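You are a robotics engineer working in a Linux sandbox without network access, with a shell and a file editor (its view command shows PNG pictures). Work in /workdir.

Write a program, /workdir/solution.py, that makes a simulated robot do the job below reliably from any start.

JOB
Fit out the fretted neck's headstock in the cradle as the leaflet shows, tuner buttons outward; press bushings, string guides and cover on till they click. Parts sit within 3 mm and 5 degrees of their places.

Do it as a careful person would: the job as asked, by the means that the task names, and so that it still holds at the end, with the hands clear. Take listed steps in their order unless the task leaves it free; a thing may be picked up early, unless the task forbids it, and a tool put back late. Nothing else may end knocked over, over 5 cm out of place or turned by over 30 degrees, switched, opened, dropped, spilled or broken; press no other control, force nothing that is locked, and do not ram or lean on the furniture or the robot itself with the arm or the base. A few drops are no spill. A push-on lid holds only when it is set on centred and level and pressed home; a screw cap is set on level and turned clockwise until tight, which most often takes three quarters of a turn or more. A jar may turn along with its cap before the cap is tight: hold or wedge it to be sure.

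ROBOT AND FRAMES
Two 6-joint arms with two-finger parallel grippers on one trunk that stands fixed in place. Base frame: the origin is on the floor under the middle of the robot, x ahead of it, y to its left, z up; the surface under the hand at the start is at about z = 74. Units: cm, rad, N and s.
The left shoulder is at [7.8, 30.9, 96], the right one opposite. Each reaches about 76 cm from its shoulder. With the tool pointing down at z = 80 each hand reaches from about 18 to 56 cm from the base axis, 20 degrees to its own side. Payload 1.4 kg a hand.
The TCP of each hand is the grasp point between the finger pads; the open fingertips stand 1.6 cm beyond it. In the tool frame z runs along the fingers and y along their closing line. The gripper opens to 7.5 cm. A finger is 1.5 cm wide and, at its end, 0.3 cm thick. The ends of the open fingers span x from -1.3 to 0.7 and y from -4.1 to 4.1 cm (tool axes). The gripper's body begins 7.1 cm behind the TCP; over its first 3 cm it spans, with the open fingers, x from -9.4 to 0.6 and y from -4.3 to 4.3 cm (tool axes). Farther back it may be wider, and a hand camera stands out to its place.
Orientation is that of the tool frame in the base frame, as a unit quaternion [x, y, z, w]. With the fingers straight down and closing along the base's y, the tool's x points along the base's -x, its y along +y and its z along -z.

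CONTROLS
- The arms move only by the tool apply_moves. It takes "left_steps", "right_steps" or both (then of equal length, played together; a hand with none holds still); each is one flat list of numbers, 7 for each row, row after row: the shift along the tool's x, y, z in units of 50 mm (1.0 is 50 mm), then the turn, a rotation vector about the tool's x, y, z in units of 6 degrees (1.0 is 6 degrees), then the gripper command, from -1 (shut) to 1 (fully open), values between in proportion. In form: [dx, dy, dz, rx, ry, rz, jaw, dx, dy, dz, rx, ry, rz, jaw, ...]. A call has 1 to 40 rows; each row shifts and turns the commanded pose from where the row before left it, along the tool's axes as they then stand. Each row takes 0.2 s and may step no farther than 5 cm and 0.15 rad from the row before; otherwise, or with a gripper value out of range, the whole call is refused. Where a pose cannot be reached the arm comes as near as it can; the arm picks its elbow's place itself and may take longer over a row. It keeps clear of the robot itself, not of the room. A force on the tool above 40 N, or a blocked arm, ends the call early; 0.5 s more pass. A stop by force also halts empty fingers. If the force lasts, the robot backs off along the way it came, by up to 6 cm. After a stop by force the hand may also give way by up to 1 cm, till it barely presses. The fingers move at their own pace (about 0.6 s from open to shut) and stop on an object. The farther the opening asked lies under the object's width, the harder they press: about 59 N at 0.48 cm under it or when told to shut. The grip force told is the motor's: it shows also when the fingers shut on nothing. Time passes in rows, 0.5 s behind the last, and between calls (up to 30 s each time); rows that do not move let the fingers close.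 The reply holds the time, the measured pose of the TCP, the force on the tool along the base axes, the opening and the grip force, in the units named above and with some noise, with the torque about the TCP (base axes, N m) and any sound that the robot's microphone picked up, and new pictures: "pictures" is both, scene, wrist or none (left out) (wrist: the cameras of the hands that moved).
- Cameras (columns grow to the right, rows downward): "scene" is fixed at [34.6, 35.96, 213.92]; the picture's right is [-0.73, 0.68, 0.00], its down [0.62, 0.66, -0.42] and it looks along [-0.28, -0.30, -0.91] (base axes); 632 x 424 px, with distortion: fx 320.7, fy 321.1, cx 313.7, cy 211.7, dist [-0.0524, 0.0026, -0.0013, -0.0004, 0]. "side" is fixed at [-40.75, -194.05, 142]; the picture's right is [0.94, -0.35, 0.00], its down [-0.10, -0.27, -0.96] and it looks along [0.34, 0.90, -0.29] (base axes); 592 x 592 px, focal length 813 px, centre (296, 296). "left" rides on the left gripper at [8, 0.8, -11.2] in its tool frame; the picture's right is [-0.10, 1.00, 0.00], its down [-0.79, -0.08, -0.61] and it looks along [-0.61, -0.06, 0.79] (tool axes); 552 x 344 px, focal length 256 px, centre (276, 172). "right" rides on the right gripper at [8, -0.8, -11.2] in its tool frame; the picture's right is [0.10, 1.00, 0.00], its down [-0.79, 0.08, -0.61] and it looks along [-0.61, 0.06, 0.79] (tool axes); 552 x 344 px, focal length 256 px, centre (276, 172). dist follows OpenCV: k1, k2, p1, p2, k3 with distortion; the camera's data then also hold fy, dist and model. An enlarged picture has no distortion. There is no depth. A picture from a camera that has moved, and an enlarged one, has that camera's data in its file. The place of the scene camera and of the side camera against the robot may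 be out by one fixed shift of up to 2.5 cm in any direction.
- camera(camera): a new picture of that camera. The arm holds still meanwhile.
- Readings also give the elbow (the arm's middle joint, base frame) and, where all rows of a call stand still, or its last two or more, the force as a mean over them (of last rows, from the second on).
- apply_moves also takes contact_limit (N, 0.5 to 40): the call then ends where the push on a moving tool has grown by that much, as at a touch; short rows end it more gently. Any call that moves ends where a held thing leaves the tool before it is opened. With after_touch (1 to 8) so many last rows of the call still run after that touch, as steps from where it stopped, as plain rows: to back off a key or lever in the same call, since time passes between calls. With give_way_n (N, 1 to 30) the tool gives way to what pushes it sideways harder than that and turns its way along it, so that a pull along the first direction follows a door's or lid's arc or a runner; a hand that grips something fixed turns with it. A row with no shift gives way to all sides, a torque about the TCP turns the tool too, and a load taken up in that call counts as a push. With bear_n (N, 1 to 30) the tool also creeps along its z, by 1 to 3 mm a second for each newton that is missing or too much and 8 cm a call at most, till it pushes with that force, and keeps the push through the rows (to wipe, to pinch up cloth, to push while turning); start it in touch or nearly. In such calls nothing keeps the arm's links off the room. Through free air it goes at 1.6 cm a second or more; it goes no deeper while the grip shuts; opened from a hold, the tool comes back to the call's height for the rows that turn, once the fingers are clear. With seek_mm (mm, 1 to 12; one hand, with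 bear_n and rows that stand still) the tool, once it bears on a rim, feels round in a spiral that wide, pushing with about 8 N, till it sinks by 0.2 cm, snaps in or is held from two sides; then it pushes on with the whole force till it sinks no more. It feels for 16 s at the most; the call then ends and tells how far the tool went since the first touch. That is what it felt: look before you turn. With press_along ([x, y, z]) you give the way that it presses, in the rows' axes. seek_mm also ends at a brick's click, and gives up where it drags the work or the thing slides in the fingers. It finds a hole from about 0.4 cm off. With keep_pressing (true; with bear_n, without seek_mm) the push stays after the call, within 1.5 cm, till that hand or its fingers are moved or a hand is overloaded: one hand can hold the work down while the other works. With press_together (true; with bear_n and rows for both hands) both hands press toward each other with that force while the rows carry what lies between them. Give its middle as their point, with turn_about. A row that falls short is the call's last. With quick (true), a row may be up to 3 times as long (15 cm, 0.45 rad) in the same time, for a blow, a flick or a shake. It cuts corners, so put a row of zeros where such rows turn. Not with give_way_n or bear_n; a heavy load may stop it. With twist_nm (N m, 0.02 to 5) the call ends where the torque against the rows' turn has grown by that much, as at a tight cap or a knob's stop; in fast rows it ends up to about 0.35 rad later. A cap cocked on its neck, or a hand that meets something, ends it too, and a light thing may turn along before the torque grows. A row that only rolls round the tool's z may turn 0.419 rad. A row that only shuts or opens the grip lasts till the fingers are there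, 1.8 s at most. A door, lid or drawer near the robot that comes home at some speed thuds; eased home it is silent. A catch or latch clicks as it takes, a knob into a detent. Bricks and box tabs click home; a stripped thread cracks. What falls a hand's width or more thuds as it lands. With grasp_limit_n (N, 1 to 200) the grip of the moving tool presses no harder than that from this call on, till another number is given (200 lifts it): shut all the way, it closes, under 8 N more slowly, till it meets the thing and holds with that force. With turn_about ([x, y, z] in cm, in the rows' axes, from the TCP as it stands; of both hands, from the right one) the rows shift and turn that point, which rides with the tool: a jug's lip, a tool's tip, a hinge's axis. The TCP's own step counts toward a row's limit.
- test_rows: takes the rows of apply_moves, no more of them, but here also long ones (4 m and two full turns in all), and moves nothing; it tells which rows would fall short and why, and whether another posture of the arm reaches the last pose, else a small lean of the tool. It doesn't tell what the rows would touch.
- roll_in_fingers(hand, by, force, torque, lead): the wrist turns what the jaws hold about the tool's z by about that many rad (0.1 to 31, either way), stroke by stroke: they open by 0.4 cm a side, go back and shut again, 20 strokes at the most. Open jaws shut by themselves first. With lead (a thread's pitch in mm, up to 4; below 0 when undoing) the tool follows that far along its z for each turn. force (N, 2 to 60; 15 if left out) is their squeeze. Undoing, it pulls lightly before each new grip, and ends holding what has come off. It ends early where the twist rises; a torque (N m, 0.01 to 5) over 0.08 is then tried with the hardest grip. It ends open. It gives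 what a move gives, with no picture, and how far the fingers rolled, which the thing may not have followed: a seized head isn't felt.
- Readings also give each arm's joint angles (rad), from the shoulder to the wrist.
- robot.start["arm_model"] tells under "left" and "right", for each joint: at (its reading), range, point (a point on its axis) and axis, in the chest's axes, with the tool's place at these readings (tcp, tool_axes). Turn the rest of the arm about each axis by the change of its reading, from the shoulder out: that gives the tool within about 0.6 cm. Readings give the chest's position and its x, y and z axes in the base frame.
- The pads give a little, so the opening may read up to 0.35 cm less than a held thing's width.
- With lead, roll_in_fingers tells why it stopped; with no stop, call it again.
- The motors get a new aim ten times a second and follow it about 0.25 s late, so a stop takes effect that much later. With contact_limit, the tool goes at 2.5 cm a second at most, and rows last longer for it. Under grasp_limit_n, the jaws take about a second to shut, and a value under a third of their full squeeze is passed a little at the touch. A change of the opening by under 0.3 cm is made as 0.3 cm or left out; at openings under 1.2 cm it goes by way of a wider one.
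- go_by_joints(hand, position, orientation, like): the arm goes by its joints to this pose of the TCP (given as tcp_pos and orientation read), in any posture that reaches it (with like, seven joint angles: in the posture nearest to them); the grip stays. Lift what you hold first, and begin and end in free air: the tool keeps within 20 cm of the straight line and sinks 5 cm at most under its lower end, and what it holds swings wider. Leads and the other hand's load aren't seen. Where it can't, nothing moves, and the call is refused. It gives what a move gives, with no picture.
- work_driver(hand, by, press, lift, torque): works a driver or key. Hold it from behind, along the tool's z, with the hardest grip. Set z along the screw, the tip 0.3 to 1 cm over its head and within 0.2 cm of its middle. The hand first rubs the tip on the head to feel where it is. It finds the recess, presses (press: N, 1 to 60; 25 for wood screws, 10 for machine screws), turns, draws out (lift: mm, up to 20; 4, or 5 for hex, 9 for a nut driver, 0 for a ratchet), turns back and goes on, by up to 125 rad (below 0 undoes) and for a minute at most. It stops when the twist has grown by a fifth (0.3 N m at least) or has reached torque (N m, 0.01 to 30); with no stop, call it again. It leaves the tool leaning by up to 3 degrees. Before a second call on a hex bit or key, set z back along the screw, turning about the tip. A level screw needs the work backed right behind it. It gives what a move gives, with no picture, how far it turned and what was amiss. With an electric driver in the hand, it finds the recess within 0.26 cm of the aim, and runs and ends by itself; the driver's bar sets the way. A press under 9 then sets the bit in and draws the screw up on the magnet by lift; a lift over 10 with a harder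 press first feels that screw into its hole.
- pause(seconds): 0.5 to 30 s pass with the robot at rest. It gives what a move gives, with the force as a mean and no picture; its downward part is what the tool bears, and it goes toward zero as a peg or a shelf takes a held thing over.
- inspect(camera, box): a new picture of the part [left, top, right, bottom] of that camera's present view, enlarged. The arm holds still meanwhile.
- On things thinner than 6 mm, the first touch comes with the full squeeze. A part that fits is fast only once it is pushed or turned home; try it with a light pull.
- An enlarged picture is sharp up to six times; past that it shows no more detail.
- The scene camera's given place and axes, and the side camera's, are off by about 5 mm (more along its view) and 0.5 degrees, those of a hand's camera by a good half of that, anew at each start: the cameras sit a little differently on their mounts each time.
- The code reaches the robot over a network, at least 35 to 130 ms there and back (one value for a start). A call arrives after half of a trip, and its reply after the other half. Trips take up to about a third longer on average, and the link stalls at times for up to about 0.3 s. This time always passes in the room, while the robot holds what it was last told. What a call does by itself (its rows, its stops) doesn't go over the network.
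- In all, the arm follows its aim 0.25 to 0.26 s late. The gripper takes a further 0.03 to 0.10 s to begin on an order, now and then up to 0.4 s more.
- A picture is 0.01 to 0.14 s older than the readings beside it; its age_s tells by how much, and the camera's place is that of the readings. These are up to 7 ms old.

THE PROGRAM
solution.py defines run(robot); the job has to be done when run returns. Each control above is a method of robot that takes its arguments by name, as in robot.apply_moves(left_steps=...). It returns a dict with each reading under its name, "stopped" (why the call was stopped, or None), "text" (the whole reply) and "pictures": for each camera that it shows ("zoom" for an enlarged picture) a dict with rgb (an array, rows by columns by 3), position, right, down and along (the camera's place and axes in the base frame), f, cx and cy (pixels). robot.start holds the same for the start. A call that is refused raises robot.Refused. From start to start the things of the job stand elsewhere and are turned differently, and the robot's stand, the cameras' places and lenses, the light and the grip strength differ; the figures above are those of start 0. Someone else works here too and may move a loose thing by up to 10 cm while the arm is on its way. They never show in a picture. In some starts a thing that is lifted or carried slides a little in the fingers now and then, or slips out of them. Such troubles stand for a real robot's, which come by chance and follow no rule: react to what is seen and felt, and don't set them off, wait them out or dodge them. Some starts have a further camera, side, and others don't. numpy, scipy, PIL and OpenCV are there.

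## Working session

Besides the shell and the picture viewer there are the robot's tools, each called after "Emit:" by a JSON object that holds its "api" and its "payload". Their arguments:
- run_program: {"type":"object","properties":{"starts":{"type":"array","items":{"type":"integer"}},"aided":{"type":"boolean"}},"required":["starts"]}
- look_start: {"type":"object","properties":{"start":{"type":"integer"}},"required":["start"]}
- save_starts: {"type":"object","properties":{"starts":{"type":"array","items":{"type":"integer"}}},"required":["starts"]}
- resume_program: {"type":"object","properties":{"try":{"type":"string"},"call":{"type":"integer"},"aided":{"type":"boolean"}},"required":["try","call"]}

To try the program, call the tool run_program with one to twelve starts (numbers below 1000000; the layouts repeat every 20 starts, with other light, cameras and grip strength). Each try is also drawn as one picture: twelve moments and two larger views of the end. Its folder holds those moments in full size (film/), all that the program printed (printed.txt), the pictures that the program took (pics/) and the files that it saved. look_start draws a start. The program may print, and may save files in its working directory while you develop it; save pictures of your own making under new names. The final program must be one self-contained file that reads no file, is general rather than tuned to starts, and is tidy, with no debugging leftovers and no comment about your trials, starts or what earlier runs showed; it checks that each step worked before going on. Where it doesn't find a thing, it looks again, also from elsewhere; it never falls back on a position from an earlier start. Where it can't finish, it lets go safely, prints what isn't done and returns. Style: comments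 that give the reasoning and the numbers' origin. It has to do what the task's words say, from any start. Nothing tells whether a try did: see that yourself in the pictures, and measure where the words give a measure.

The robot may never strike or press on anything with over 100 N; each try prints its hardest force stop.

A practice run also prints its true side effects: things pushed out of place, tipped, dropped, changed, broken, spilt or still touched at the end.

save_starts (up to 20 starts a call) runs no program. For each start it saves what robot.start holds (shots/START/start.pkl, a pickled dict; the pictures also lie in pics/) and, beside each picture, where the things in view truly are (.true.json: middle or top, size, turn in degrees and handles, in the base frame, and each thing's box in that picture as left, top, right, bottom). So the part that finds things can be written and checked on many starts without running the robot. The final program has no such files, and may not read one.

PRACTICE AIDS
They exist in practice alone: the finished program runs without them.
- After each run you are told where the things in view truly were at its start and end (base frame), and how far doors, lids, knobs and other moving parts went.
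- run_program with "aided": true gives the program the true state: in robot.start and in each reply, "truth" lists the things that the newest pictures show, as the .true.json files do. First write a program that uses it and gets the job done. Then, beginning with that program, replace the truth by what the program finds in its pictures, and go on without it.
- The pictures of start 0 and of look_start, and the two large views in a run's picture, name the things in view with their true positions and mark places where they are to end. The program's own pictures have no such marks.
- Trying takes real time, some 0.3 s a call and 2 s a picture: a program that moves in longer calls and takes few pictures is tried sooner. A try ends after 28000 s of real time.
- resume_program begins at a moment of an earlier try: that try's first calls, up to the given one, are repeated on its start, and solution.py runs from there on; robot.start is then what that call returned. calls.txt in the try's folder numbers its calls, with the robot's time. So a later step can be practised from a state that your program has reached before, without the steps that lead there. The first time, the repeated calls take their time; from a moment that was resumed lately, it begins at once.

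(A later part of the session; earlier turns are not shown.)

```bash
cd /workdir && cat src/5_scene.py
```

```text
# ------------------------------------------------------------------- what is known of the bench

class Belief:
    """The joint covariance of everything that is estimated; each member keeps its own mean."""

    def __init__(self):
        self.P, self.members = np.zeros((0, 0)), []

    def add(self, member, covariance):
        slot = slice(len(self.P), len(self.P) + len(covariance))
        self.P = np.pad(self.P, (0, len(covariance)))
        self.P[slot, slot] = covariance
        self.members.append(member)
        return slot

    def fade(self, slot, keep, sigma):
        self.P[slot] *= keep[:, None]
        self.P[:, slot] *= keep
        self.P[slot, slot] += np.diag((1 - keep ** 2) * sigma ** 2)

    def fuse(self, state, information, pull):
        """Iterated Kalman update.  state() gives the measurement's offset and its sensitivity."""
        done = np.zeros(len(self.P))
        for _ in range(3):
            offset, A = state()
            gain = self.P @ A.T @ np.linalg.inv(np.eye(6) + information @ A @ self.P @ A.T)
            change = gain @ (information @ (offset + A @ done) + pull) - done
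            for member in self.members:
                member.correct(change[member.slot])
            done += change
            if abs(A @ change).max() < 0.02:
                break
        self.P -= gain @ information @ A @ self.P
        self.P = (self.P + self.P.T) / 2


class Kind:
    """A sort of thing: its shape, point of balance and weight, how it can lie, and where fingers can take it.

    tilts: the turns (degrees about x and y) that lay it on a flat top, commonest first.
    turns: its symmetry about z; 0 if it is round.  support: the share of its edges that a picture must show."""

    def __init__(self, name, shape, balance=(0, 0, 0), tilts=(), holds=(), count=1, turns=1, weight=0.0, support=0.35):
        self.name, self.shape, self.balance, self.weight = name, shape, np.array(balance, float), weight
        self.holds, self.count, self.turns, self.support = holds, count, turns, support
        self.rests = [self.set_down(rot(np.r_[tilt, 0] * DEG)) for tilt in tilts]

    def set_down(self, R):
        """The pose with these axes that stands on z = 0, with the point of balance over the origin."""
        return pose(R, np.r_[-(R @ self.balance)[:2], -(self.shape.corners @ R[2]).min()])


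class Hold:
    """Where the pads meet a part: closing along one of its axes, or (axis None) any way across z."""

    def __init__(self, height, axis, width, depth, cost=0.0, along=0.0):
        self.point, self.width = np.array([along, 0, height]), width
        self.axis = None if axis is None else np.eye(3)['xyz'.index(axis)]
        self.depth, self.cost = depth, cost           # depth: how far the fingertips reach below the point


TUNER = Kind('machine head', tuner_shape(), (0, 0.45, 0.8), [(0, 0), (0, 90), (0, -90), (90, 0), (-138, 0)], count=6,
             holds=[Hold(2.9, None, 0.6, 0.7), Hold(0.65, 'x', 2.0, 0.35, cost=1.0)])
BUSHING = Kind('bushing', bushing_shape(), (0, 0, 0.82), [(0, 0), (0, 69), (0, 90), (0, 180)], count=6, turns=0,
               holds=[Hold(0.9, None, 1.5, 0.38), Hold(0.6, 'z', 1.2, 0.35, cost=2.0)])
# A guide mirrors what is round it, so that much of its outline never shows.
GUIDE = Kind('string guide', guide_shape(), (0, 0, 1.24), [(0, 90), (0, 69), (0, 180)], count=2, turns=0, support=0.22,
             holds=[Hold(1.3, None, 1.2, 0.35), Hold(0.86, 'z', 1.7, 0.35, cost=2.0)])
COVER = Kind('cover', cover_shape(), (0, 0, 0.8), [(0, 0), (180, 0), (90, 0)], turns=2,
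             holds=[Hold(0.92, 'y', 1.9, 0.33), Hold(0.92, 'x', 3.4, 0.33, cost=0.5), Hold(0.6, 'z', 1.2, 0.35, cost=1.0)])
NUT = Kind('nut', nut_shape(), (0, 0, 0.57), [(0, 0), (0, 90), (0, 180)], turns=2,
           holds=[Hold(0.85, 'x', 0.6, 0.25), Hold(0.85, 'y', 4.3, 0.25, cost=1.0), Hold(0.57, 'z', 1.15, 0.2, cost=0.5)])
PARTS = [TUNER, BUSHING, GUIDE, COVER, NUT]
CRADLE, BLOCK = Kind('cradle', cradle_shape()), Kind('block', block_shape())
NECK = Kind('neck', neck_shape(), (-26.3, 0, 1.4), weight=4.0, holds=[Hold(1.7, 'y', 4.75, 1.1, along=-26.3)])


def scatter(T, middle, sigmas):
    """Covariance of a thing's twist, from sigmas along and about the axes of the frame that T is given in."""
    A = adjoint(pose(T[:3, :3].T, middle))
    return (A * np.square(sigmas)) @ A.T


def doubt(T, middle, sideways, height, tilt, turn):
    return scatter(T, middle, [sideways, sideways, height, tilt, tilt, turn])


class Thing:
    """A thing on the bench, in a hand or fitted to another thing; T is in its holder's frame, if it has one."""

    def __init__(self, belief, kind, T, covariance):
        self.belief, self.kind, self.shape = belief, kind, kind.shape
        self.slot = belief.add(self, covariance)
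        self.hold = None
        self.put(T, covariance)

    def put(self, T, covariance, holder=None):
        self.T, self.holder = T, holder
        self.belief.P[self.slot] = self.belief.P[:, self.slot] = 0
        self.loosen(covariance)

    def loosen(self, covariance):
        if not self.kind.turns:                       # spin about a round thing's axis means nothing
            covariance = covariance * np.outer(*[np.arange(6) < 5] * 2)
        self.belief.P[self.slot, self.slot] += covariance

    def correct(self, change):
        self.T = self.T @ twist(change)

    @property
    def pose(self):
        return self.holder.pose @ self.T if self.holder else self.T

    @property
    def place(self):
        return apply(self.pose, self.kind.balance)

    def sensitivity(self):
        J = self.holder.sensitivity() if self.holder else np.zeros((6, len(self.belief.P)))
        J[:, self.slot] = adjoint(self.pose)
        return J


class Fingers:
    """A hand's two fingers, as something to be measured in a picture."""

    def __init__(self, arm):
        self.holder, self.sensitivity = arm, arm.sensitivity
        pair = arm.fingers(np.eye(4))
        self.shape = Shape([Solid(apply(T, s.corners)) for shape, T in pair for s in shape.solids],
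                           [apply(T, shape.corners[shape.creases]) for shape, T in pair])
        self.kind = Kind('fingers', self.shape)

    @property
    def pose(self):
        return self.holder.tool


class Scene:
    """The arms, the things found so far, and the means to look at them and to move among them."""

    def __init__(self, robot):
        self.robot, self.belief = robot, Belief()
        self.arms = [Arm(robot, side, self.belief) for side in ('left', 'right')]
        self.cradle = self.block = self.neck = None
        self.parts = []

    @property
    def things(self):
        return [t for t in (self.cradle, self.block, self.neck) if t] + self.parts

    def other(self, arm):
        return self.arms[arm is self.arms[0]]

    def floor(self, point):
        """Height of the top that a loose part at this place lies on."""
        height = BENCH_Z
        for thing in filter(None, (self.cradle, self.block, self.neck)):
            x, y, _ = apply(inv(thing.pose), point)
            if thing.kind is BLOCK and abs(x) < BLOCK_HALF_X and abs(y) < BLOCK_HALF_Y:
                height = max(height, BENCH_Z + BLOCK_TOP)
            if thing.kind is CRADLE and -BOARD_LENGTH < x - BOARD_END < 0 and abs(y) < BOARD_HALF:
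                height = max(height, BENCH_Z + (PLATE_TOP if PLATE_BACK < x < PLATE_FRONT else BOARD_TOP))
            if thing.kind is NECK and thing.holder not in self.arms and thing.shape.solids[0].distance(np.array([[x, y, 0.5]]))[0] < 0:
                height = max(height, thing.pose[2, 3] + HEAD_TOP)
        return height

    # --- looking

    def picture(self, arm, point, radius):
        """An enlarged picture that shows at least this radius round the point."""
        size, f, centre = arm.optics
        X = apply(inv(arm.camera), point)
        half = size / 2 * np.clip(2 * radius * f / max(X[2], 1) / size[1], 1 / 6, 1)
        middle = np.clip(X[:2] / max(X[2], 1) * f + centre, half, size - half)
        if half[0] > 0.48 * size[0]:
            picture = self.robot.camera(camera=arm.side)['pictures'][arm.side]
        else:
            picture = self.robot.inspect(camera=arm.side, box=np.r_[middle - half, middle + half].tolist())['pictures']['zoom']
        arm.arrive(arm.kin.refine(arm.camera_pose(picture) @ inv(arm.mount), arm.q))
        view = View(picture)
        view.arm = arm
        return view

    def screens(self, view, thing=None):
        """What may stand between the camera and a thing."""
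        back, found = inv(view.arm.camera), []
        for other in self.things:
            if other is not thing:
                found.append((other.shape, other.pose, 0.02 if other in self.parts else -0.04))
        for arm in self.arms:
            if not (isinstance(thing, Fingers) and thing.holder is arm):
                near = arm is view.arm or arm is getattr(thing, 'holder', None)
                found += [(shape, T, 0.05 if near else 0.15) for shape, T in arm.fingers()]
            found.append((GRIPPER if arm is view.arm else HAND_BODY, arm.tool, 0.0))
        kept = []
        for shape, T, margin in found:
            X = apply(back @ T, shape.middle)
            beside = abs(view.project(X) - view.size / 2) - view.size / 2
            if X[2] < 2 * shape.radius or beside.max() < 2 * shape.radius * view.f / X[2]:
                kept.append((shape, back @ T, margin))
        return kept

    def relation(self, view, thing):
        """A thing's pose in the camera's frame, and how its twist there depends on the filter's numbers."""
        A = adjoint(inv(thing.pose)) @ (thing.sensitivity() - view.arm.sensitivity(camera=True))
        return inv(view.arm.camera) @ thing.pose, A

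    def fit(self, view, thing):
        T, A = self.relation(view, thing)
        return Fit(view, thing.shape, T, A @ self.belief.P @ A.T, self.screens(view, thing))

    def shown(self, view, shape, T, skip=None):
        """The share of a shape that lies within the picture with nothing before it."""
        points = apply(inv(view.arm.camera) @ T, shape.skin[::3])
        seen = view.inside(view.project(points))
        for other, P, margin in self.screens(view, skip):
            back = inv(P)
            for solid in other.solids:
                seen &= ~solid.hides(apply(back, points), back[:3, 3], min(margin, 0) - 0.1)
        return seen.mean()

    def accept(self, view, thing, fit):
        def state():
            T, A = self.relation(view, thing)
            return untwist(inv(T) @ fit.T), A
        soften = np.linalg.inv(np.eye(6) + fit.information @ fit.slack)
        self.belief.fuse(state, soften @ fit.information, soften @ fit.pull)

    def measure(self, view, thing):
        """Updates the filter from a thing's edges.  None if it is out of view, else whether it was there."""
        fit = self.fit(view, thing)
        if fit.count < 20:
            return None
        if fit.support < thing.kind.support or fit.surprise > 6:
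            return False
        self.accept(view, thing, fit)
        return True

    # --- keeping clear

    def room(self, arm, T, width, skip=(), limit=1.2, planning=False):
        """Least room round the hand at T, negative in a collision.  Plans leave out its load and the other arm."""
        centres, radii = arm.balls(T)
        bodies = arm.fingers(T, width) + [(HAND_BODY, T)]
        if not planning:
            others, other_radii = self.other(arm).balls(self.other(arm).tool)
            limit = min(limit, (norm(centres[:, None] - others, axis=2) - radii[:, None] - other_radii).min())
            bodies += [(arm.held.shape, T @ arm.held.T)] if arm.held else []
        limit = gap(HAND_BODY, T, TRUNK, np.eye(4), limit)
        obstacles = [(t.shape, t.pose) for t in self.things if t.holder is not arm and t not in skip]
        if self.cradle:
            spare = 0.0 if planning else 0.7          # the room's own allowance serves on the way
            local = apply(inv(self.cradle.T), centres[:7])
            limit = min(limit, *((solid.distance(local) - radii[:7] + 0.5 + spare).min() for solid in ROOM.solids))
            limit = min(gap(shape, P, ROOM, self.cradle.T, limit - spare) + spare for shape, P in bodies)
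        for shape, P in bodies:
            limit = min(limit, apply(P, shape.corners)[:, 2].min() - BENCH_Z + 0.15)
            for obstacle in obstacles:
                if limit < -0.5:
                    return limit
                limit = gap(shape, P, *obstacle, limit)
        return limit

    def route(self, arm, goal):
        """Legs (lists of poses) that bring the hand to the goal clear of everything, or None."""
        start = arm.tool
        ends = [(P[:2, 3], min(0.5, self.room(arm, P, arm.width)) - 0.1) for P in (start, goal)]

        def clear(P):                                 # 1.2 cm on the way, less only right by a tight end
            return self.room(arm, P, arm.width) >= min(1.2, *(room + 0.5 * norm(P[:2, 3] - end) for end, room in ends))
        top = max(start[2, 3], goal[2, 3])
        ways = [[]] + [[raised(P, top + h - P[2, 3]) for P in (start, goal)] for h in (0, 1.5, 3.5, 7, 13)]
        ways += [[raised(start, top + h - start[2, 3]), self.ready(arm), raised(goal, top + h - goal[2, 3])] for h in (0, 7)]
        for stops in ways:
            stops = [start, *stops, goal]
            legs = [arm.straight(a, b) for a, b in zip(stops, stops[1:]) if abs(a - b).max() > 0.01]
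            poses = [P for leg in legs for P in leg]
            if not poses:
                return []
            if np.isfinite(arm.strain(poses, margin=0.01)).all() and all(map(clear, poses)):
                if arm.allows([arm.joints_for(P) for P in poses[::-2][::-1]]):
                    return legs
        return None

    def ready(self, arm, outward=0.0):
        """A pose high in front of the shoulder, swung away from the other arm by that angle."""
        heading = outward * np.sign(arm.foot[1])
        return pose(tool_axes(heading, 10 * DEG), np.r_[arm.foot[:2], 97] + 27 * np.array([np.cos(heading), np.sin(heading), 0]))

    def park(self, arm):
        """Swings an arm out to its own side, away from the work."""
        goal = self.ready(arm, 40 * DEG)
        if norm(arm.tool[:3, 3] - goal[:3, 3]) > 5:
            self.travel(arm, goal, make_way=False)

    def travel(self, arm, goal, within=0.6, make_way=True):
        legs = self.route(arm, goal)
        if legs is None and make_way and self.other(arm).held is None:
            self.park(self.other(arm))
            legs = self.route(arm, goal)
        if legs is None:
            raise Setback(f'no clear way for the {arm.side} arm')
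        self.take(arm, legs)
        if norm(arm.tool[:3, 3] - goal[:3, 3]) > within:
            arm.move(goal, within=within)

    def take(self, arm, legs):
        pace = 1.0 if arm.held is None else 0.3 if arm.held is self.neck else 0.7
        for leg in legs:
            arm.follow([arm.joints_for(P) for P in leg], pace)

    def viewpoints(self, arm, point, distances, pitches=range(-25, 56, 10), yaws=range(-80, 81, 16)):
        """Tool poses from which the point shows above the fingers, and what each costs the arm."""
        sight = arm.lens[:3, :3] @ unit(np.array([0, -0.42, 1]))
        heading = bearing(point - arm.foot)
        axes = [tool_axes(heading + y * DEG, p * DEG) for y in yaws for p in pitches]
        poses = np.array([pose(R, point - R @ (arm.lens[:3, 3] + d * sight)) for R in axes for d in distances])
        return poses, arm.strain(poses) + np.where(poses[:, 2, 3] < BENCH_Z + 7, np.inf, 0)

    def go_best(self, choices, make_way=True):
        """Goes to the cheapest of (arm, poses, costs) that is clear and can be reached; returns that arm."""
        ranked = sorted(((c, i, j) for i, (_, _, costs) in enumerate(choices) for j, c in enumerate(costs) if np.isfinite(c)))
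        for attempt in range(2):
            tried = 0
            for _, i, j in ranked[:150]:
                arm, goal = choices[i][0], choices[i][1][j]
                if tried < 4 and self.room(arm, goal, arm.width) > 1.1:
                    tried += 1
                    if (legs := self.route(arm, goal)) is not None:
                        self.take(arm, legs)
                        return arm
            for arm, _, _ in choices:
                if attempt == 0 and make_way and self.other(arm).held is None:
                    self.park(self.other(arm))
        raise Setback('no place to look from')

    def look_at(self, point, radius, arms, distance=28.0, slope=30 * DEG, heading=None, make_way=True):
        """A picture of the point from about that distance, angle off the vertical and heading."""
        choices = []
        for arm in arms:
            poses, costs = self.viewpoints(arm, point, distance * np.array([0.85, 1, 1.2, 1.45]))
            rays = point - (poses @ arm.lens)[:, :3, 3]
            costs = costs + 4 * abs(np.arccos(-rays[:, 2] / norm(rays, axis=1)) - slope)
            costs += 2 * abs(np.log(norm(rays, axis=1) / distance)) + 0.01 * norm(poses[:, :3, 3] - arm.tool[:3, 3], axis=1)
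            if heading is not None:
                costs += 1 - np.cos(bearing(rays.T) - heading)
            choices.append((arm, poses, costs))
        return self.picture(self.go_best(choices, make_way), point, radius)


    def in_sight(self, arm, point):
        """Whether a point shows well within a hand's picture, above its fingers."""
        x, y, z = apply(inv(arm.camera), point)
        return 12 < z < 50 and abs(x) < 0.8 * z and -0.55 * z < y < -0.05 * z

    def watching(self, arm, point, radius):
        """A picture of the point, from where the hand is if that will do."""
        if self.in_sight(arm, point):
            return self.picture(arm, point, radius)
        return self.look_at(point, radius, [arm], 32, 40 * DEG, make_way=False)
```

```bash
cd /workdir && cat src/6_evidence.py src/7_survey.py
```

```text
# ----------------------------------------------------------------------------- finding things

def on_level(view, pixels, height):
    """Where the rays through these pixels meet a level plane."""
    camera = view.arm.camera
    rays = np.c_[(np.reshape(pixels, (-1, 2)) - view.centre) / view.f, np.ones(np.size(pixels) // 2)] @ camera[:3, :3].T
    points = camera[:3, 3] + rays * (height - camera[2, 3]) / np.minimum(rays[:, 2:], -0.05)
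    return points.reshape(np.shape(pixels)[:-1] + (3,))


class Evidence:
    """What a picture shows of loose parts: the edges and colours that nothing known explains."""

    def __init__(self, scene, view, sought=None):
        self.scene, self.view, self.back = scene, view, inv(view.arm.camera)
        self.screens = scene.screens(view, sought)
        self.scale = view.f / norm(on_level(view, view.size / 2, BENCH_Z) - view.arm.camera[:3, 3])
        self.cell = int(np.clip(self.scale / 10, 2, 6))
        self.ground, lines = self.grounds()
        margin = np.ones((1 + 2 * int(1.5 + 0.06 * self.scale),) * 2, np.uint8)
        self.free = cv2.erode(((self.ground > 0) & (lines == 0)).astype(np.uint8), margin).astype(np.float32)
        self.colours = self.finishes()

    def grounds(self):
        """Labels for the open tops (1 beyond the bench, 2 bench, 3 and up the large things), and the edges known on them."""
        view = self.view
        ground, lines = np.ones(view.tensor.shape[:2], np.uint8), np.zeros(view.tensor.shape[:2], np.uint8)
        bench = np.mgrid[BENCH_X[0]:BENCH_X[1]:20j, BENCH_Y[0]:BENCH_Y[1]:9j].reshape(2, -1).T
        view.fill(ground, apply(self.back @ self.scene.cradle.T, level(bench, 0)), 2)
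        tops = {CRADLE.shape: [oblong((BOARD_END - BOARD_LENGTH, BOARD_END), span(0, BOARD_HALF), BOARD_TOP),
                               oblong((PLATE_BACK, PLATE_FRONT), span(0, PLATE_HALF), PLATE_TOP)],
                BLOCK.shape: [oblong(span(0, BLOCK_HALF_X), span(0, BLOCK_HALF_Y), BLOCK_TOP)],
                NECK.shape: [level(HEAD_OUTLINE, HEAD_TOP)]}
        holes = {CRADLE.shape: [oblong(span(x, POCKET_HALF), span(y, POCKET_HALF), PLATE_TOP) for x, y in POSTS],
                 NECK.shape: [ring(HOLE_RADIUS, HEAD_TOP, x, y) for x, y in POSTS]
                 + [oblong(span(RECESS_X, RECESS_HALF_X), span(0, RECESS_HALF_Y), HEAD_TOP)]}
        label = 3
        for shape, T, _ in self.screens:
            for solid in shape.solids:
                view.fill(ground, apply(T, solid.corners), 0)
            for top in tops.get(shape, []):
                view.fill(ground, apply(T, np.linspace(top, np.roll(top, 1, 0), 12).reshape(-1, 3)), label)
                label += 1
            for hole in holes.get(shape, []):
                view.fill(ground, apply(T, hole), 0)
            if shape in tops:
                x, y = view.project(apply(T, view.edges(shape, T, step=2)[0])).round().astype(int).T
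                lines[y, x] = 1
                for solid in shape.solids:
                    if solid.finish:
                        view.fill(lines, apply(T, solid.corners), 1)
        return ground, lines

    def finishes(self):
        """For each finish, how much a pixel speaks for it rather than for the top beneath (-0.5 to 1)."""
        view = self.view
        red, green, blue = cv2.split(cv2.GaussianBlur(view.rgb, (0, 0), 1))
        total = red + green + blue + 30
        tint = cv2.merge([(red - blue) / total, (green - red) / total, np.log(total)])
        usual, sigma = np.zeros_like(tint), 2 * self.scale / 8
        small, labels = view.shrink(tint, 8), cv2.resize(self.ground, tuple(view.size // 8), interpolation=cv2.INTER_NEAREST)
        for label in np.unique(labels[labels > 0]):
            mean = np.median(small[labels == label], axis=0)
            for _ in range(2):                        # a local mean that leaves out what differs
                weight = (labels == label) * np.exp(-(((small - mean) / [0.05, 0.03, 0.4]) ** 2).sum(2)).astype(np.float32) + 1e-6
                mean = cv2.GaussianBlur(small * weight[..., None], (0, 0), sigma) / cv2.GaussianBlur(weight, (0, 0), sigma)[..., None]
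            usual[self.ground == label] = cv2.resize(mean, tuple(view.size))[self.ground == label]
        yellow, greenish, light = cv2.split(tint - usual)
        # Shadows only darken, and by less than half.
        odd = (yellow / 0.07) ** 2 + (greenish / 0.04) ** 2 + (np.maximum(light, 0) / 0.3) ** 2 + (np.maximum(-light - 0.5, 0) / 0.3) ** 2
        odd = odd / (1 + odd)
        gold = np.clip(np.minimum(yellow - 0.05, tint[..., 0] - 0.17) / 0.1, 0, 1)
        pale = np.clip(light / 0.4 + 0.7, 0, 1)
        maps = np.array([0.7 * odd + 0.8 * gold - 0.5, 1.3 * odd * pale - gold - 0.45, 1.1 * odd - gold - 0.3])
        return maps * (self.ground > 0)

    def spots(self):
        """Places with unexplained edges in more than one direction, the plainest first."""
        view = self.view
        energy = view.tensor[..., 0] + view.tensor[..., 2]
        free = self.free * (self.ground > 1)
        weight = free * energy / (energy + (2 * view.soft) ** 2) ** 2
        xx, xy, yy = cv2.split(cv2.GaussianBlur(view.tensor * weight[..., None], (0, 0), 0.45 * self.scale))
        corner = (xx + yy) / 2 - np.hypot((xx - yy) / 2, xy)
        corner += 0.08 * cv2.GaussianBlur(np.maximum(self.colours.max(0), 0) * free, (0, 0), 0.45 * self.scale)
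        top = cv2.dilate(corner, np.ones((int(2 * self.scale) | 1,) * 2, np.uint8))
        y, x = np.nonzero((corner == top) & (top > 0.03))
        return [self.lift(np.array([x[i], y[i]]), 0.8) for i in np.argsort(-top[y, x])]

    def lift(self, pixel, height):
        """The point on a pixel's ray at this height over whatever lies beneath it."""
        for z in np.arange(5, -0.05, -0.05):
            point = on_level(self.view, pixel, BENCH_Z + z + height)
            if self.scene.floor(point) >= BENCH_Z + z - 0.025:
                break
        return point

    def guesses(self, point, kinds):
        """Ways in which a part may lie so that it covers this point, likeliest first."""
        view, cell, found = self.view, self.cell, []
        edge_maps = view.edge_maps(cell) * view.shrink(self.free, cell)
        colour_maps = np.array([view.shrink(layer, cell) for layer in self.colours])
        floor = self.scene.floor(point)
        for kind in kinds:
            cells = int(0.8 * kind.shape.radius * self.scale / cell) + 2
            for rank, rest in enumerate(kind.rests):
                turns = kind.turns if abs(rest[2, 2]) > 0.99 else 1
                count = int(np.ceil((8 + 8 * kind.shape.radius) / turns)) if turns else 1
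                for yaw in np.arange(count) * 2 * np.pi / count / max(turns, 1):
                    T = self.back @ at(point[0], point[1], floor, yaw) @ rest
                    points, normals = view.edges(kind.shape, T, step=1.5 * cell)
                    if len(points) >= 12:
                        pixels, layers = view.surface(kind.shape, T, 2 * cell)
                        score = view.votes(edge_maps, normals, view.project(apply(T, points)), cells, cell) - 0.2 * len(points)
                        score += 0.5 * view.votes(colour_maps, layers, pixels, cells, cell) - (rank > 0)
                        found.append((score.max(), kind, rank, yaw, view.project(apply(T, kind.balance)) + peak(score, cell)))
        return sorted(found, key=lambda entry: -entry[0])

    def worth(self, fit):
        """How much a fitted part explains, in cm of outline."""
        view = self.view
        pixels, layers = view.surface(fit.shape, fit.T, 2)
        x, y = np.clip(pixels.round().astype(int), 0, view.size - 1).T
        colour = 2.5 * self.colours[layers, y, x].sum() * (2 / self.scale) ** 2
        x, y = fit.pixels.round().astype(int).T
        return colour + ((fit.match - 0.4) * (0.3 + 0.7 * self.free[y, x])).sum() * 4 / self.scale

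    def trial(self, kind, T, level=True):
        """(worth, kind, pose, fit, level) for a part that lies about at T: flat on its top, or propped up on something."""
        height, tilt = (0.15, 3 * DEG) if level else (0.3, 10 * DEG)
        fit = Fit(self.view, kind.shape, self.back @ T, doubt(T, kind.balance, 0.1, height, tilt, 8 * DEG), self.screens)
        worth = self.worth(fit) - 0.03 * fit.surprise ** 2 if fit.count else -np.inf
        return worth, kind, T, fit, level

    def identify(self, point, kinds=PARTS):
        """The trial of the part that best explains the picture at this point; or None."""
        found, tried, guesses = [], [], self.guesses(point, kinds)
        for score, kind, rank, yaw, pixel in guesses:
            if tried.count(kind) < 4 and score > 0.4 * guesses[0][0]:
                tried.append(kind)
                rest = kind.rests[rank]
                height = apply(rest, kind.balance)[2]
                # On the very edge of a top, the ray may just miss the top that bears the part.
                places = [self.lift(pixel + self.scale * np.array(shift), height) for shift in ((0, 0), (0.3, 0), (-0.3, 0), (0, 0.3), (0, -0.3))]
                for floor in {round(self.scene.floor(place), 2) for place in places}:
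                    place = on_level(self.view, pixel, floor + height)
                    worth, *trial = self.trial(kind, at(*place[:2], floor, yaw) @ rest)
                    found.append((worth - 0.3 * (rank > 0) - 0.3 * (abs(floor - self.scene.floor(place)) > 0.1), *trial))
        if not found:
            return None
        best = max(found, key=lambda entry: entry[0])
        _, kind, T, _, _ = best
        if kind is NUT:                               # its grooves match one step off, too
            best = max([best] + [self.trial(kind, T @ at(0, y, 0)) for y in span(0, GROOVE_STEP)], key=lambda entry: entry[0])
        propped = self.trial(kind, best[2], level=False)
        return propped if propped[0] > 1.1 * best[0] + 0.5 else best


def lying(T, sideways, turn):
    """Covariance of a large thing that lies flat on the bench."""
    return doubt(T, np.zeros(3), sideways, 0.03, 0.05 * DEG, turn)


class Survey:
    """Finds the cradle, the neck and the small parts, and finds them again when they have moved."""

    # A third to a half of what a true part of each kind explains at the least.
    LEAST_WORTH = {TUNER: 7.0, BUSHING: 2.5, GUIDE: 0.3, COVER: 4.5, NUT: 4.5}

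    def __init__(self, scene):
        self.scene, self.rounds = scene, 0

    # --- large things

    def locate(self, view, kind, middle, reach, yaws):
        """The fit of a large thing, sought by the edges round its origin in a square of the bench; or None."""
        back, found = inv(view.arm.camera), []
        screens = [screen for screen in self.scene.screens(view) if screen[0] is not kind.shape]
        steps = np.linspace(-reach, reach, 2 + int(reach / 3))
        for place in np.stack(np.meshgrid(steps, steps), -1).reshape(-1, 2) + middle[:2]:
            for yaw in yaws:
                T = back @ at(*place, BENCH_Z, yaw)
                origin = view.project(T[:3, 3])
                if not view.inside(origin):
                    continue
                points, normals = view.edges(kind.shape, T, screens)
                near = norm(points, axis=1) < 12
                if near.sum() > 40:
                    cells = int(4 * view.f / T[2, 3] / 2)
                    score = view.votes(view.edge_maps(2), normals[near], view.project(apply(T, points[near])), cells, 2)
                    found.append((score.max() / np.sqrt(near.sum()), at(*on_level(view, origin + peak(score, 2), BENCH_Z), yaw)))
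        best = (0.55, None)
        for _, P in sorted(found, key=lambda entry: -entry[0])[:5]:
            fit = Fit(view, kind.shape, back @ P, doubt(P, np.zeros(3), 0.6, 0.8, 3 * DEG, 3 * DEG), screens)
            # Long straight edges match anywhere along them: only a thing's telling end proves it.
            whole = view.inside(view.project(apply(fit.T, ring(5, 1.5, sides=8)))).all()
            if fit.count > 80 and whole and fit.support > best[0]:
                best = (fit.support, fit)
        return best[1]

    def enter(self, view, kind, fit, thing=None):
        """Takes a newly found large thing into the filter."""
        seen = view.arm.camera @ fit.T
        T = at(*on_level(view, view.project(fit.T[:3, 3]), BENCH_Z), bearing(seen[:, 0]))
        thing = thing or Thing(self.scene.belief, kind, T, np.zeros((6, 6)))
        thing.put(T, lying(T, 5, 10 * DEG))
        self.scene.accept(view, thing, fit)
        return thing

    def find_fixtures(self):
        """Looks from high above, close to the shoulders, where nothing stands in the way."""
        scene = self.scene
        for arm in scene.arms:
            scene.travel(arm, raised(scene.ready(arm), 3), within=2)
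            for opening in (arm.OPEN, 1.2):
                arm.grip(opening)
                scene.measure(scene.picture(arm, arm.tool[:3, 3], 2.5 + opening / 2.5), Fingers(arm))
        for inward, pitch in ((35, 22), (25, 0), (45, 30), (15, 15), (45, 10), (25, 35)):
            for arm in scene.arms[::-1]:
                heading = -inward * DEG * np.sign(arm.foot[1])
                place = np.r_[arm.foot[:2], 101] + 24 * np.array([np.cos(heading), np.sin(heading), 0])
                scene.travel(arm, pose(tool_axes(heading, pitch * DEG), place), within=2)
                view = scene.picture(arm, apply(arm.camera, 30 * UP), 30)
                for thing in scene.things:
                    scene.measure(view, thing)
                # Both lie across the bench before the robot, the neck on the near side.
                if not scene.cradle and (fit := self.locate(view, CRADLE, (50, 2), 18, np.array([84, 90, 96]) * DEG)):
                    scene.cradle = self.enter(view, CRADLE, fit)
                if not scene.neck and (fit := self.locate(view, NECK, (36, -7), 20, np.arange(78, 103, 6) * DEG)):
                    scene.neck = self.enter(view, NECK, fit)
            if scene.cradle and scene.neck:
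                return
        raise Setback('the cradle and the neck were not both found')

    def seek(self, kind, T, thing=None):
        """Looks from several sides for a large thing that lies within some 10 cm of this pose; or None."""
        scene = self.scene
        arms = [arm for arm in scene.arms if not arm.held]
        for heading, slope in ((None, 25), (-50 * DEG, 35), (50 * DEG, 35)):
            view = scene.look_at(T[:3, 3], 18, arms, 38, slope * DEG, heading)
            for other in (scene.cradle, scene.neck):
                if other is not thing and other.holder not in scene.arms:
                    scene.measure(view, other)
            if fit := self.locate(view, kind, T[:3, 3], 11, bearing(T[:, 0]) + np.arange(-24, 25, 6) * DEG):
                return self.enter(view, kind, fit, thing)
        return None

    def calibrate(self):
        """Each arm looks at the large things in several postures, which shows its errors."""
        scene = self.scene
        for arm in scene.arms[::-1]:
            scene.park(scene.other(arm))
            for thing, slope, turn in ((scene.cradle, 35, 0), (scene.neck, 10, 0), (scene.neck, 50, 50),
                                       (scene.cradle, 50, -50), (scene.cradle, 45, 50)):
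                point = thing.T[:3, 3] + UP
                heading = bearing(point - arm.foot) + turn * DEG
                view = scene.look_at(point, 9, [arm], 30, slope * DEG, heading)
                for other in scene.things:
                    scene.measure(view, other)
        scene.block = self.seek(BLOCK, scene.cradle.T @ at(BLOCK_X, BLOCK_Y, 0))

    # --- small parts

    def take_in(self, view, point):
        """The part that a close picture shows at this point, entered in the filter; or None."""
        scene = self.scene
        for thing in scene.things:
            if norm(thing.place - point) < thing.shape.radius + 6:
                scene.measure(view, thing)
        found = Evidence(scene, view).identify(point)
        if not found:
            return None
        worth, kind, T, fit, level = found
        if worth < self.LEAST_WORTH[kind] or fit.support < 1.45 * kind.support or scene.shown(view, kind.shape, T) < 0.55:
            return None
        part = Thing(scene.belief, kind, T, doubt(T, kind.balance, 2, *((0.04, 1.5 * DEG) if level else (0.3, 12 * DEG)), 30 * DEG))
        scene.accept(view, part, fit)
        scene.parts.append(part)
        return part

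    def confirm(self, arm, part, closely=False):
        """Measures a part between the fingers that are about to take it, and makes sure that it is still there."""
        scene, point = self.scene, part.place
        if part is scene.neck:                        # its sides look the same all along: the other hand checks the headstock
            views = [scene.watching(scene.other(arm), apply(part.pose, UP), 9), scene.picture(arm, point, 8)]
        else:
            views = [scene.picture(arm, point, 4.5 if closely else max(2.6, part.shape.radius + 0.5))]
        if closely:
            part.loosen(doubt(part.T, part.kind.balance, 0.15, 0.02, 0.3 * DEG, 2 * DEG / part.shape.radius))
        for view in views:
            for thing in [Fingers(view.arm)] + scene.things:
                if thing is not part and norm(apply(thing.pose, thing.shape.middle) - point) < thing.shape.radius + 6:
                    scene.measure(view, thing)
            there = scene.measure(view, part)
            if closely and part is not scene.neck:
                evidence = Evidence(scene, view, part)
                other = evidence.identify(point)
                there = there and not (other and other[0] > 1.15 * evidence.trial(part.kind, part.pose)[0] + 1)
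            if not there:
                if part is not scene.neck:
                    scene.parts.remove(part)
                raise Setback(f'the {part.kind.name} is not where it was', point)

    def scan(self, view):
        """Forgets the loose parts that a picture does not bear out, and looks closely at all that it leaves unexplained."""
        scene = self.scene
        for thing in scene.things:
            loose = thing in scene.parts and thing.holder is None
            if scene.measure(view, thing) is False and loose and scene.shown(view, thing.shape, thing.pose, thing) > 0.7:
                scene.parts.remove(thing)
        tried = []
        while len(tried) < 14:
            spots = [p for p in Evidence(scene, view).spots() if sum(norm(p - q) < 1.2 for q in tried) < 2]
            if not spots:
                return
            tried.append(spots[0])
            if not self.take_in(scene.picture(view.arm, spots[0], 4.5), spots[0]):
                tried.append(spots[0])

    def tiles(self):
        """Middles of patches that cover the open part of the bench, in a winding order."""
        xs, ys = np.linspace(BENCH_X[1] - 7, -15, 5), np.linspace(BENCH_Y[0] + 6, BENCH_Y[1] - 5, 3)
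        grid = [(x, y, 0) for i, x in enumerate(xs) for y in ys[::(-1) ** i] if x > -8 or y > 0]
        return apply(self.scene.cradle.T, grid)

    def search(self, done, points=None):
        """Scans patch after patch until done() holds; each round looks from another side."""
        scene = self.scene
        heading, slope = [(None, 22), (70 * DEG, 35), (-70 * DEG, 35), (None, 5)][self.rounds % 4]
        for point in self.tiles() if points is None else points:
            if done():
                return True
            self.scan(scene.look_at(point, 8, [arm for arm in scene.arms if not arm.held], 34, slope * DEG, heading))
        self.rounds += 1
        return done()
```

```bash
cd /workdir && cat src/8_plan.py
```

```text
# --------------------------------------------------------------------------------- planning

class Seat:
    """Where a part belongs: T in the frame of its base.

    travel: how far above this the part first engages.  entry: how deep it must be in to be let go.
    marks: the points of the part that have to be lined up, and within: how closely."""

    def __init__(self, kind, base, T, travel, entry, marks=((0, 0),), within=0.02, clicks=False):
        self.kind, self.base, self.T, self.travel, self.entry = kind, base, T, travel, entry
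        self.marks, self.within, self.clicks = level(marks, 0), within, clicks
        self.part, self.clicked, self.done = None, False, False

    @property
    def pose(self):
        return self.base.pose @ self.T

    def miss(self, part):
        """How far the part is off: sideways, in height, in tilt and in turn."""
        T = inv(self.pose) @ part.pose
        turn = abs(np.angle(np.exp(1j * self.kind.turns * bearing(T[:, 0])))) / max(self.kind.turns, 1)
        return norm(T[:2, 3]), T[2, 3], angle(T[:3, 2], UP), turn


def alike(kind, T):
    """The poses that look the same as T.  A round part that lies keeps its y axis level."""
    count = kind.turns or (24 if abs(T[2, 2]) > 0.99 else 2)
    return [T @ at(0, 0, 0, 2 * np.pi * i / count) for i in range(count)]


def closings(P, hold):
    """Headings of the tool at which the pads close level on this hold of a part at P."""
    if hold.axis is None and abs(P[2, 2]) > 0.9:
        return np.arange(24) * 15 * DEG
    axis = unit(np.cross(UP, P[:3, 2]) if hold.axis is None else P[:3, :3] @ hold.axis)
    return bearing(axis) + np.array([-90, 90] if abs(axis[2]) < 0.45 else []) * DEG


def tip_corner(R):
    """The lowest point of the fingertips, between the fingers, in the tool's frame."""
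    return np.array([np.interp(R[2, 0], (-0.08, 0.08), (TIP_FRONT, TIP_BACK)), 0, TIP_Z])


def grasp(kind, P, hold, yaw, pitch):
    """The tool's pose for this hold.  Leaning fingers take the part near their lowest corner."""
    R, point = tool_axes(yaw, pitch), apply(P, hold.point)
    depth = min(hold.depth, point[2] - apply(P, kind.shape.corners)[:, 2].min() - 0.08)
    corner = tip_corner(R)
    x = (TIP_FRONT + TIP_BACK) / 2 + 0.3 * np.clip(pitch / (35 * DEG), -1, 1)
    return pose(R, point - R @ [x, 0, TIP_Z + (depth - R[2, 0] * (x - corner[0])) / R[2, 2]])


def canonical(kind, hold, G):
    """The tool's pose in a part's frame; a round part is spun so that the closing line is along y."""
    return G if kind.turns else at(0, 0, 0, np.pi / 2 - bearing(G[:, 1 if hold.axis is None else 0])) @ G


Way = collections.namedtuple('Way', 'cost part arm hold yaw pitch opening goal')


class Planner:
    """Chooses the arm, the grasp and the goal for a part, by way of the bench if it must be taken anew."""

    REGRASP = 4.0                                     # on the scale of Arm.strain, where 1 is a slightly awkward pose

    def __init__(self, scene):
        self.scene, self.rooms = scene, {}
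        self.random, self.whim = np.random.default_rng(0), 0.0

    @staticmethod
    def awkwardness(arm, poses):
        """Upright fingers are best: past 35 degrees the camera comes close to the bench and sees little."""
        lean = np.arccos(np.clip(-poses[..., 2, 2], -1, 1))
        cost = arm.strain(poses) + 1.8 * lean ** 2 + 25 * np.maximum(lean - 36 * DEG, 0) + 8 * abs(poses[..., 2, 1])
        return np.where(lean < 56 * DEG, cost, np.inf)

    def crowding(self, arm, T, width, part, P=None):
        """A cost for little room round the fingers; the part counts only if it lies at P."""
        key = (arm.side, round(width, 2), P is None, T.round(2).tobytes())
        if key not in self.rooms:
            room = self.scene.room(arm, T, width, skip=[part], limit=0.45, planning=True)
            for shape, F in arm.fingers(T, width) if P is not None else []:
                room = gap(shape, F, part.shape, P, room)
            self.rooms[key] = 8 * (0.45 - room) if room > 0.02 else np.inf
        return self.rooms[key]

    def grasps(self, kind, P):
        """All (hold, yaw, pitch) for a part at P, the tool's poses, and these in the part's frame."""
        choices = [(hold, yaw, pitch * DEG) for hold in kind.holds for yaw in closings(P, hold) for pitch in range(-40, 46, 5)]
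        tools = np.array([grasp(kind, P, *choice) for choice in choices]).reshape(-1, 4, 4)
        relative = np.array([canonical(kind, choice[0], inv(P) @ T) for choice, T in zip(choices, tools)]).reshape(-1, 4, 4)
        return choices, tools, relative

    def cheapest(self, part, P, goals, extra=0.0):
        """The best clear way from P to one of the goal poses (where the part is let go), or None."""
        choices, tools, relative = self.grasps(part.kind, P)
        if not choices:
            return None
        ends, holding = np.array(goals) @ relative[:, None], np.array([choice[0].cost for choice in choices])
        holding += self.whim * self.random.random(len(choices))
        costs = np.array([(self.awkwardness(arm, tools) + holding)[:, None] + self.awkwardness(arm, ends) + extra
                          for arm in self.scene.arms])
        best, found = Way(np.inf, *[None] * 7), 0
        for a, i, j in zip(*np.unravel_index(np.argsort(costs, axis=None), costs.shape)):
            if costs[a, i, j] >= best.cost or found > 30:
                break
            arm, hold = self.scene.arms[a], choices[i][0]
            cost, opening = min((self.crowding(arm, tools[i], hold.width + play, part, P), hold.width + play) for play in (1.0, 0.5))
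            if cost < np.inf:
                cost += costs[a, i, j] + self.crowding(arm, ends[i, j], hold.width + 0.6, part) / 2
                found += cost < np.inf
                if cost < best.cost:
                    best = Way(cost, part, arm, *choices[i], opening, j)
        return best if best.cost < np.inf else None

    def free_places(self, part):
        """A few points on the open bench that both arms reach, far from everything else."""
        scene = self.scene
        grid = np.mgrid[BENCH_X[0]:BENCH_X[1] - 5:1.5, BOARD_HALF + 4:BENCH_Y[1] - 5:1.5].reshape(2, -1).T
        points = apply(scene.cradle.T, level(grid, 0))
        points = points[np.max([norm(points[:, :2] - arm.foot[:2], axis=1) for arm in scene.arms], 0) < 62]
        room = np.full(len(points), 7.0)
        for thing in scene.things:
            if thing is not part:
                local = apply(inv(thing.pose), points + UP)
                room = np.min([room] + [solid.distance(local) for solid in thing.shape.solids], 0)
        score = room - 0.08 * np.max([norm(points[:, :2] - arm.foot[:2], axis=1) for arm in scene.arms], 0)
        score[room < part.shape.radius + 1] = -np.inf
        places = []
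        while len(places) < 4 and score.max() > -np.inf:
            places.append(points[score.argmax()])
            score[norm(points - places[-1], axis=1) < 7] = -np.inf
        return places

    def stopovers(self, part):
        """Poses on the open bench (rests x spots) that the part can be laid down in."""
        spots = np.array([at(*place, yaw * DEG) for place in self.free_places(part) for yaw in range(0, 360, 20)])
        if not len(spots):
            raise Setback('no room on the bench')
        return spots @ np.array(part.kind.rests or [part.kind.set_down(np.eye(3))])[:, None]

    def seat_goals(self, seats):
        """(seat, pose in its base's frame) for all that a part may take, and the poses at which it can be let go."""
        goals = [(seat, T) for seat in seats for T in alike(seat.kind, seat.T)]
        return goals, [raised(seat.base.pose @ T, seat.travel - seat.entry) for seat, T in goals]

    def plan(self, parts, seats):
        """The next move as a Way whose goal is (seat, pose), or (None, pose) for a stop on the bench."""
        self.rooms = {}
        goals, poses = self.seat_goals(seats)
        direct = min(filter(None, (self.cheapest(part, part.pose, poses) for part in parts)), key=lambda way: way.cost, default=None)
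        ways = [direct._replace(goal=goals[direct.goal])] if direct else []
        if parts[0].kind.rests and not (direct and direct.cost < self.REGRASP + 4):
            ways += filter(None, (self.detour(part, poses) for part in parts))
        if not ways:
            raise Setback(f'no grasp for a {parts[0].kind.name}')
        return min(ways, key=lambda way: way.cost)

    def detour(self, part, finals):
        """The best way to a pose on the bench from which the part can then go to its seat."""
        kind, stops, onward = part.kind, self.stopovers(part), []
        for rank, poses in enumerate(stops):
            choices, tools, relative = self.grasps(kind, poses[0])
            tools = (poses @ inv(poses[0]))[:, None] @ tools
            costs = [self.awkwardness(arm, tools) + self.awkwardness(arm, np.array(finals) @ relative[:, None]).min(1)
                     + [choice[0].cost for choice in choices] for arm in self.scene.arms]
            # A stop with no way on is still a step toward one that has.
            onward += list(np.minimum(np.min(costs, axis=(0, 2)), 20) + 0.2 * rank)
        stops, onward = stops.reshape(-1, 4, 4), np.array(onward)
        goals = np.concatenate([stops] if kind.turns == 1 else [stops, stops @ at(0, 0, 0, np.pi)])
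        for _ in range(6):
            way = self.cheapest(part, part.pose, goals, self.REGRASP + np.resize(onward, len(goals)))
            if way is None:
                return None
            i = way.goal % len(stops)
            further = self.cheapest(part, stops[i], finals)
            actual = min(further.cost if further else np.inf, 20)
            surprise, onward[i] = actual - onward[i], actual
            if surprise < 4:
                break
        return way._replace(cost=way.cost + surprise, goal=(None, goals[way.goal]))

    def placing(self, arm, poses):
        """Which of these poses the part in the hand is best let go at."""
        self.rooms = {}
        tools = np.array(poses) @ inv(arm.held.T)
        costs = self.awkwardness(arm, tools)
        for i in np.argsort(costs)[:40]:
            costs[i] += self.crowding(arm, tools[i], arm.width + 0.6, arm.held) / 2 - 100
        if costs.min() > 0:
            raise Setback(f'the {arm.held.kind.name} cannot be set down as it is held')
        return costs.argmin()

    def pressing(self, part, point, opening, favourite):
        """An arm and the tool's axes for bearing down with the fingertips on this point."""
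        self.rooms = {}
        axes = [tool_axes(yaw * DEG, pitch * DEG) for yaw in range(-120, 121, 10) for pitch in range(5, 46, 5)]
        tools = np.array([pose(R, point - R @ tip_corner(R)) for R in axes])
        best = (np.inf,)
        for arm in self.scene.arms:
            costs = self.awkwardness(arm, tools) + self.whim * self.random.random(len(tools))
            costs += 0.5 * np.array([norm(unrot(R.T @ arm.tool[:3, :3])) for R in axes]) if arm is favourite else 2.5
            for i in np.argsort(costs)[:25]:
                if costs[i] < best[0]:
                    best = min(best, (costs[i] + self.crowding(arm, raised(tools[i], 0.2), opening, part), arm.side, i))
        if best[0] == np.inf:
            raise Setback(f'no way to press on the {part.kind.name}')
        return self.scene.arms[best[1] == 'right'], axes[best[2]]
```

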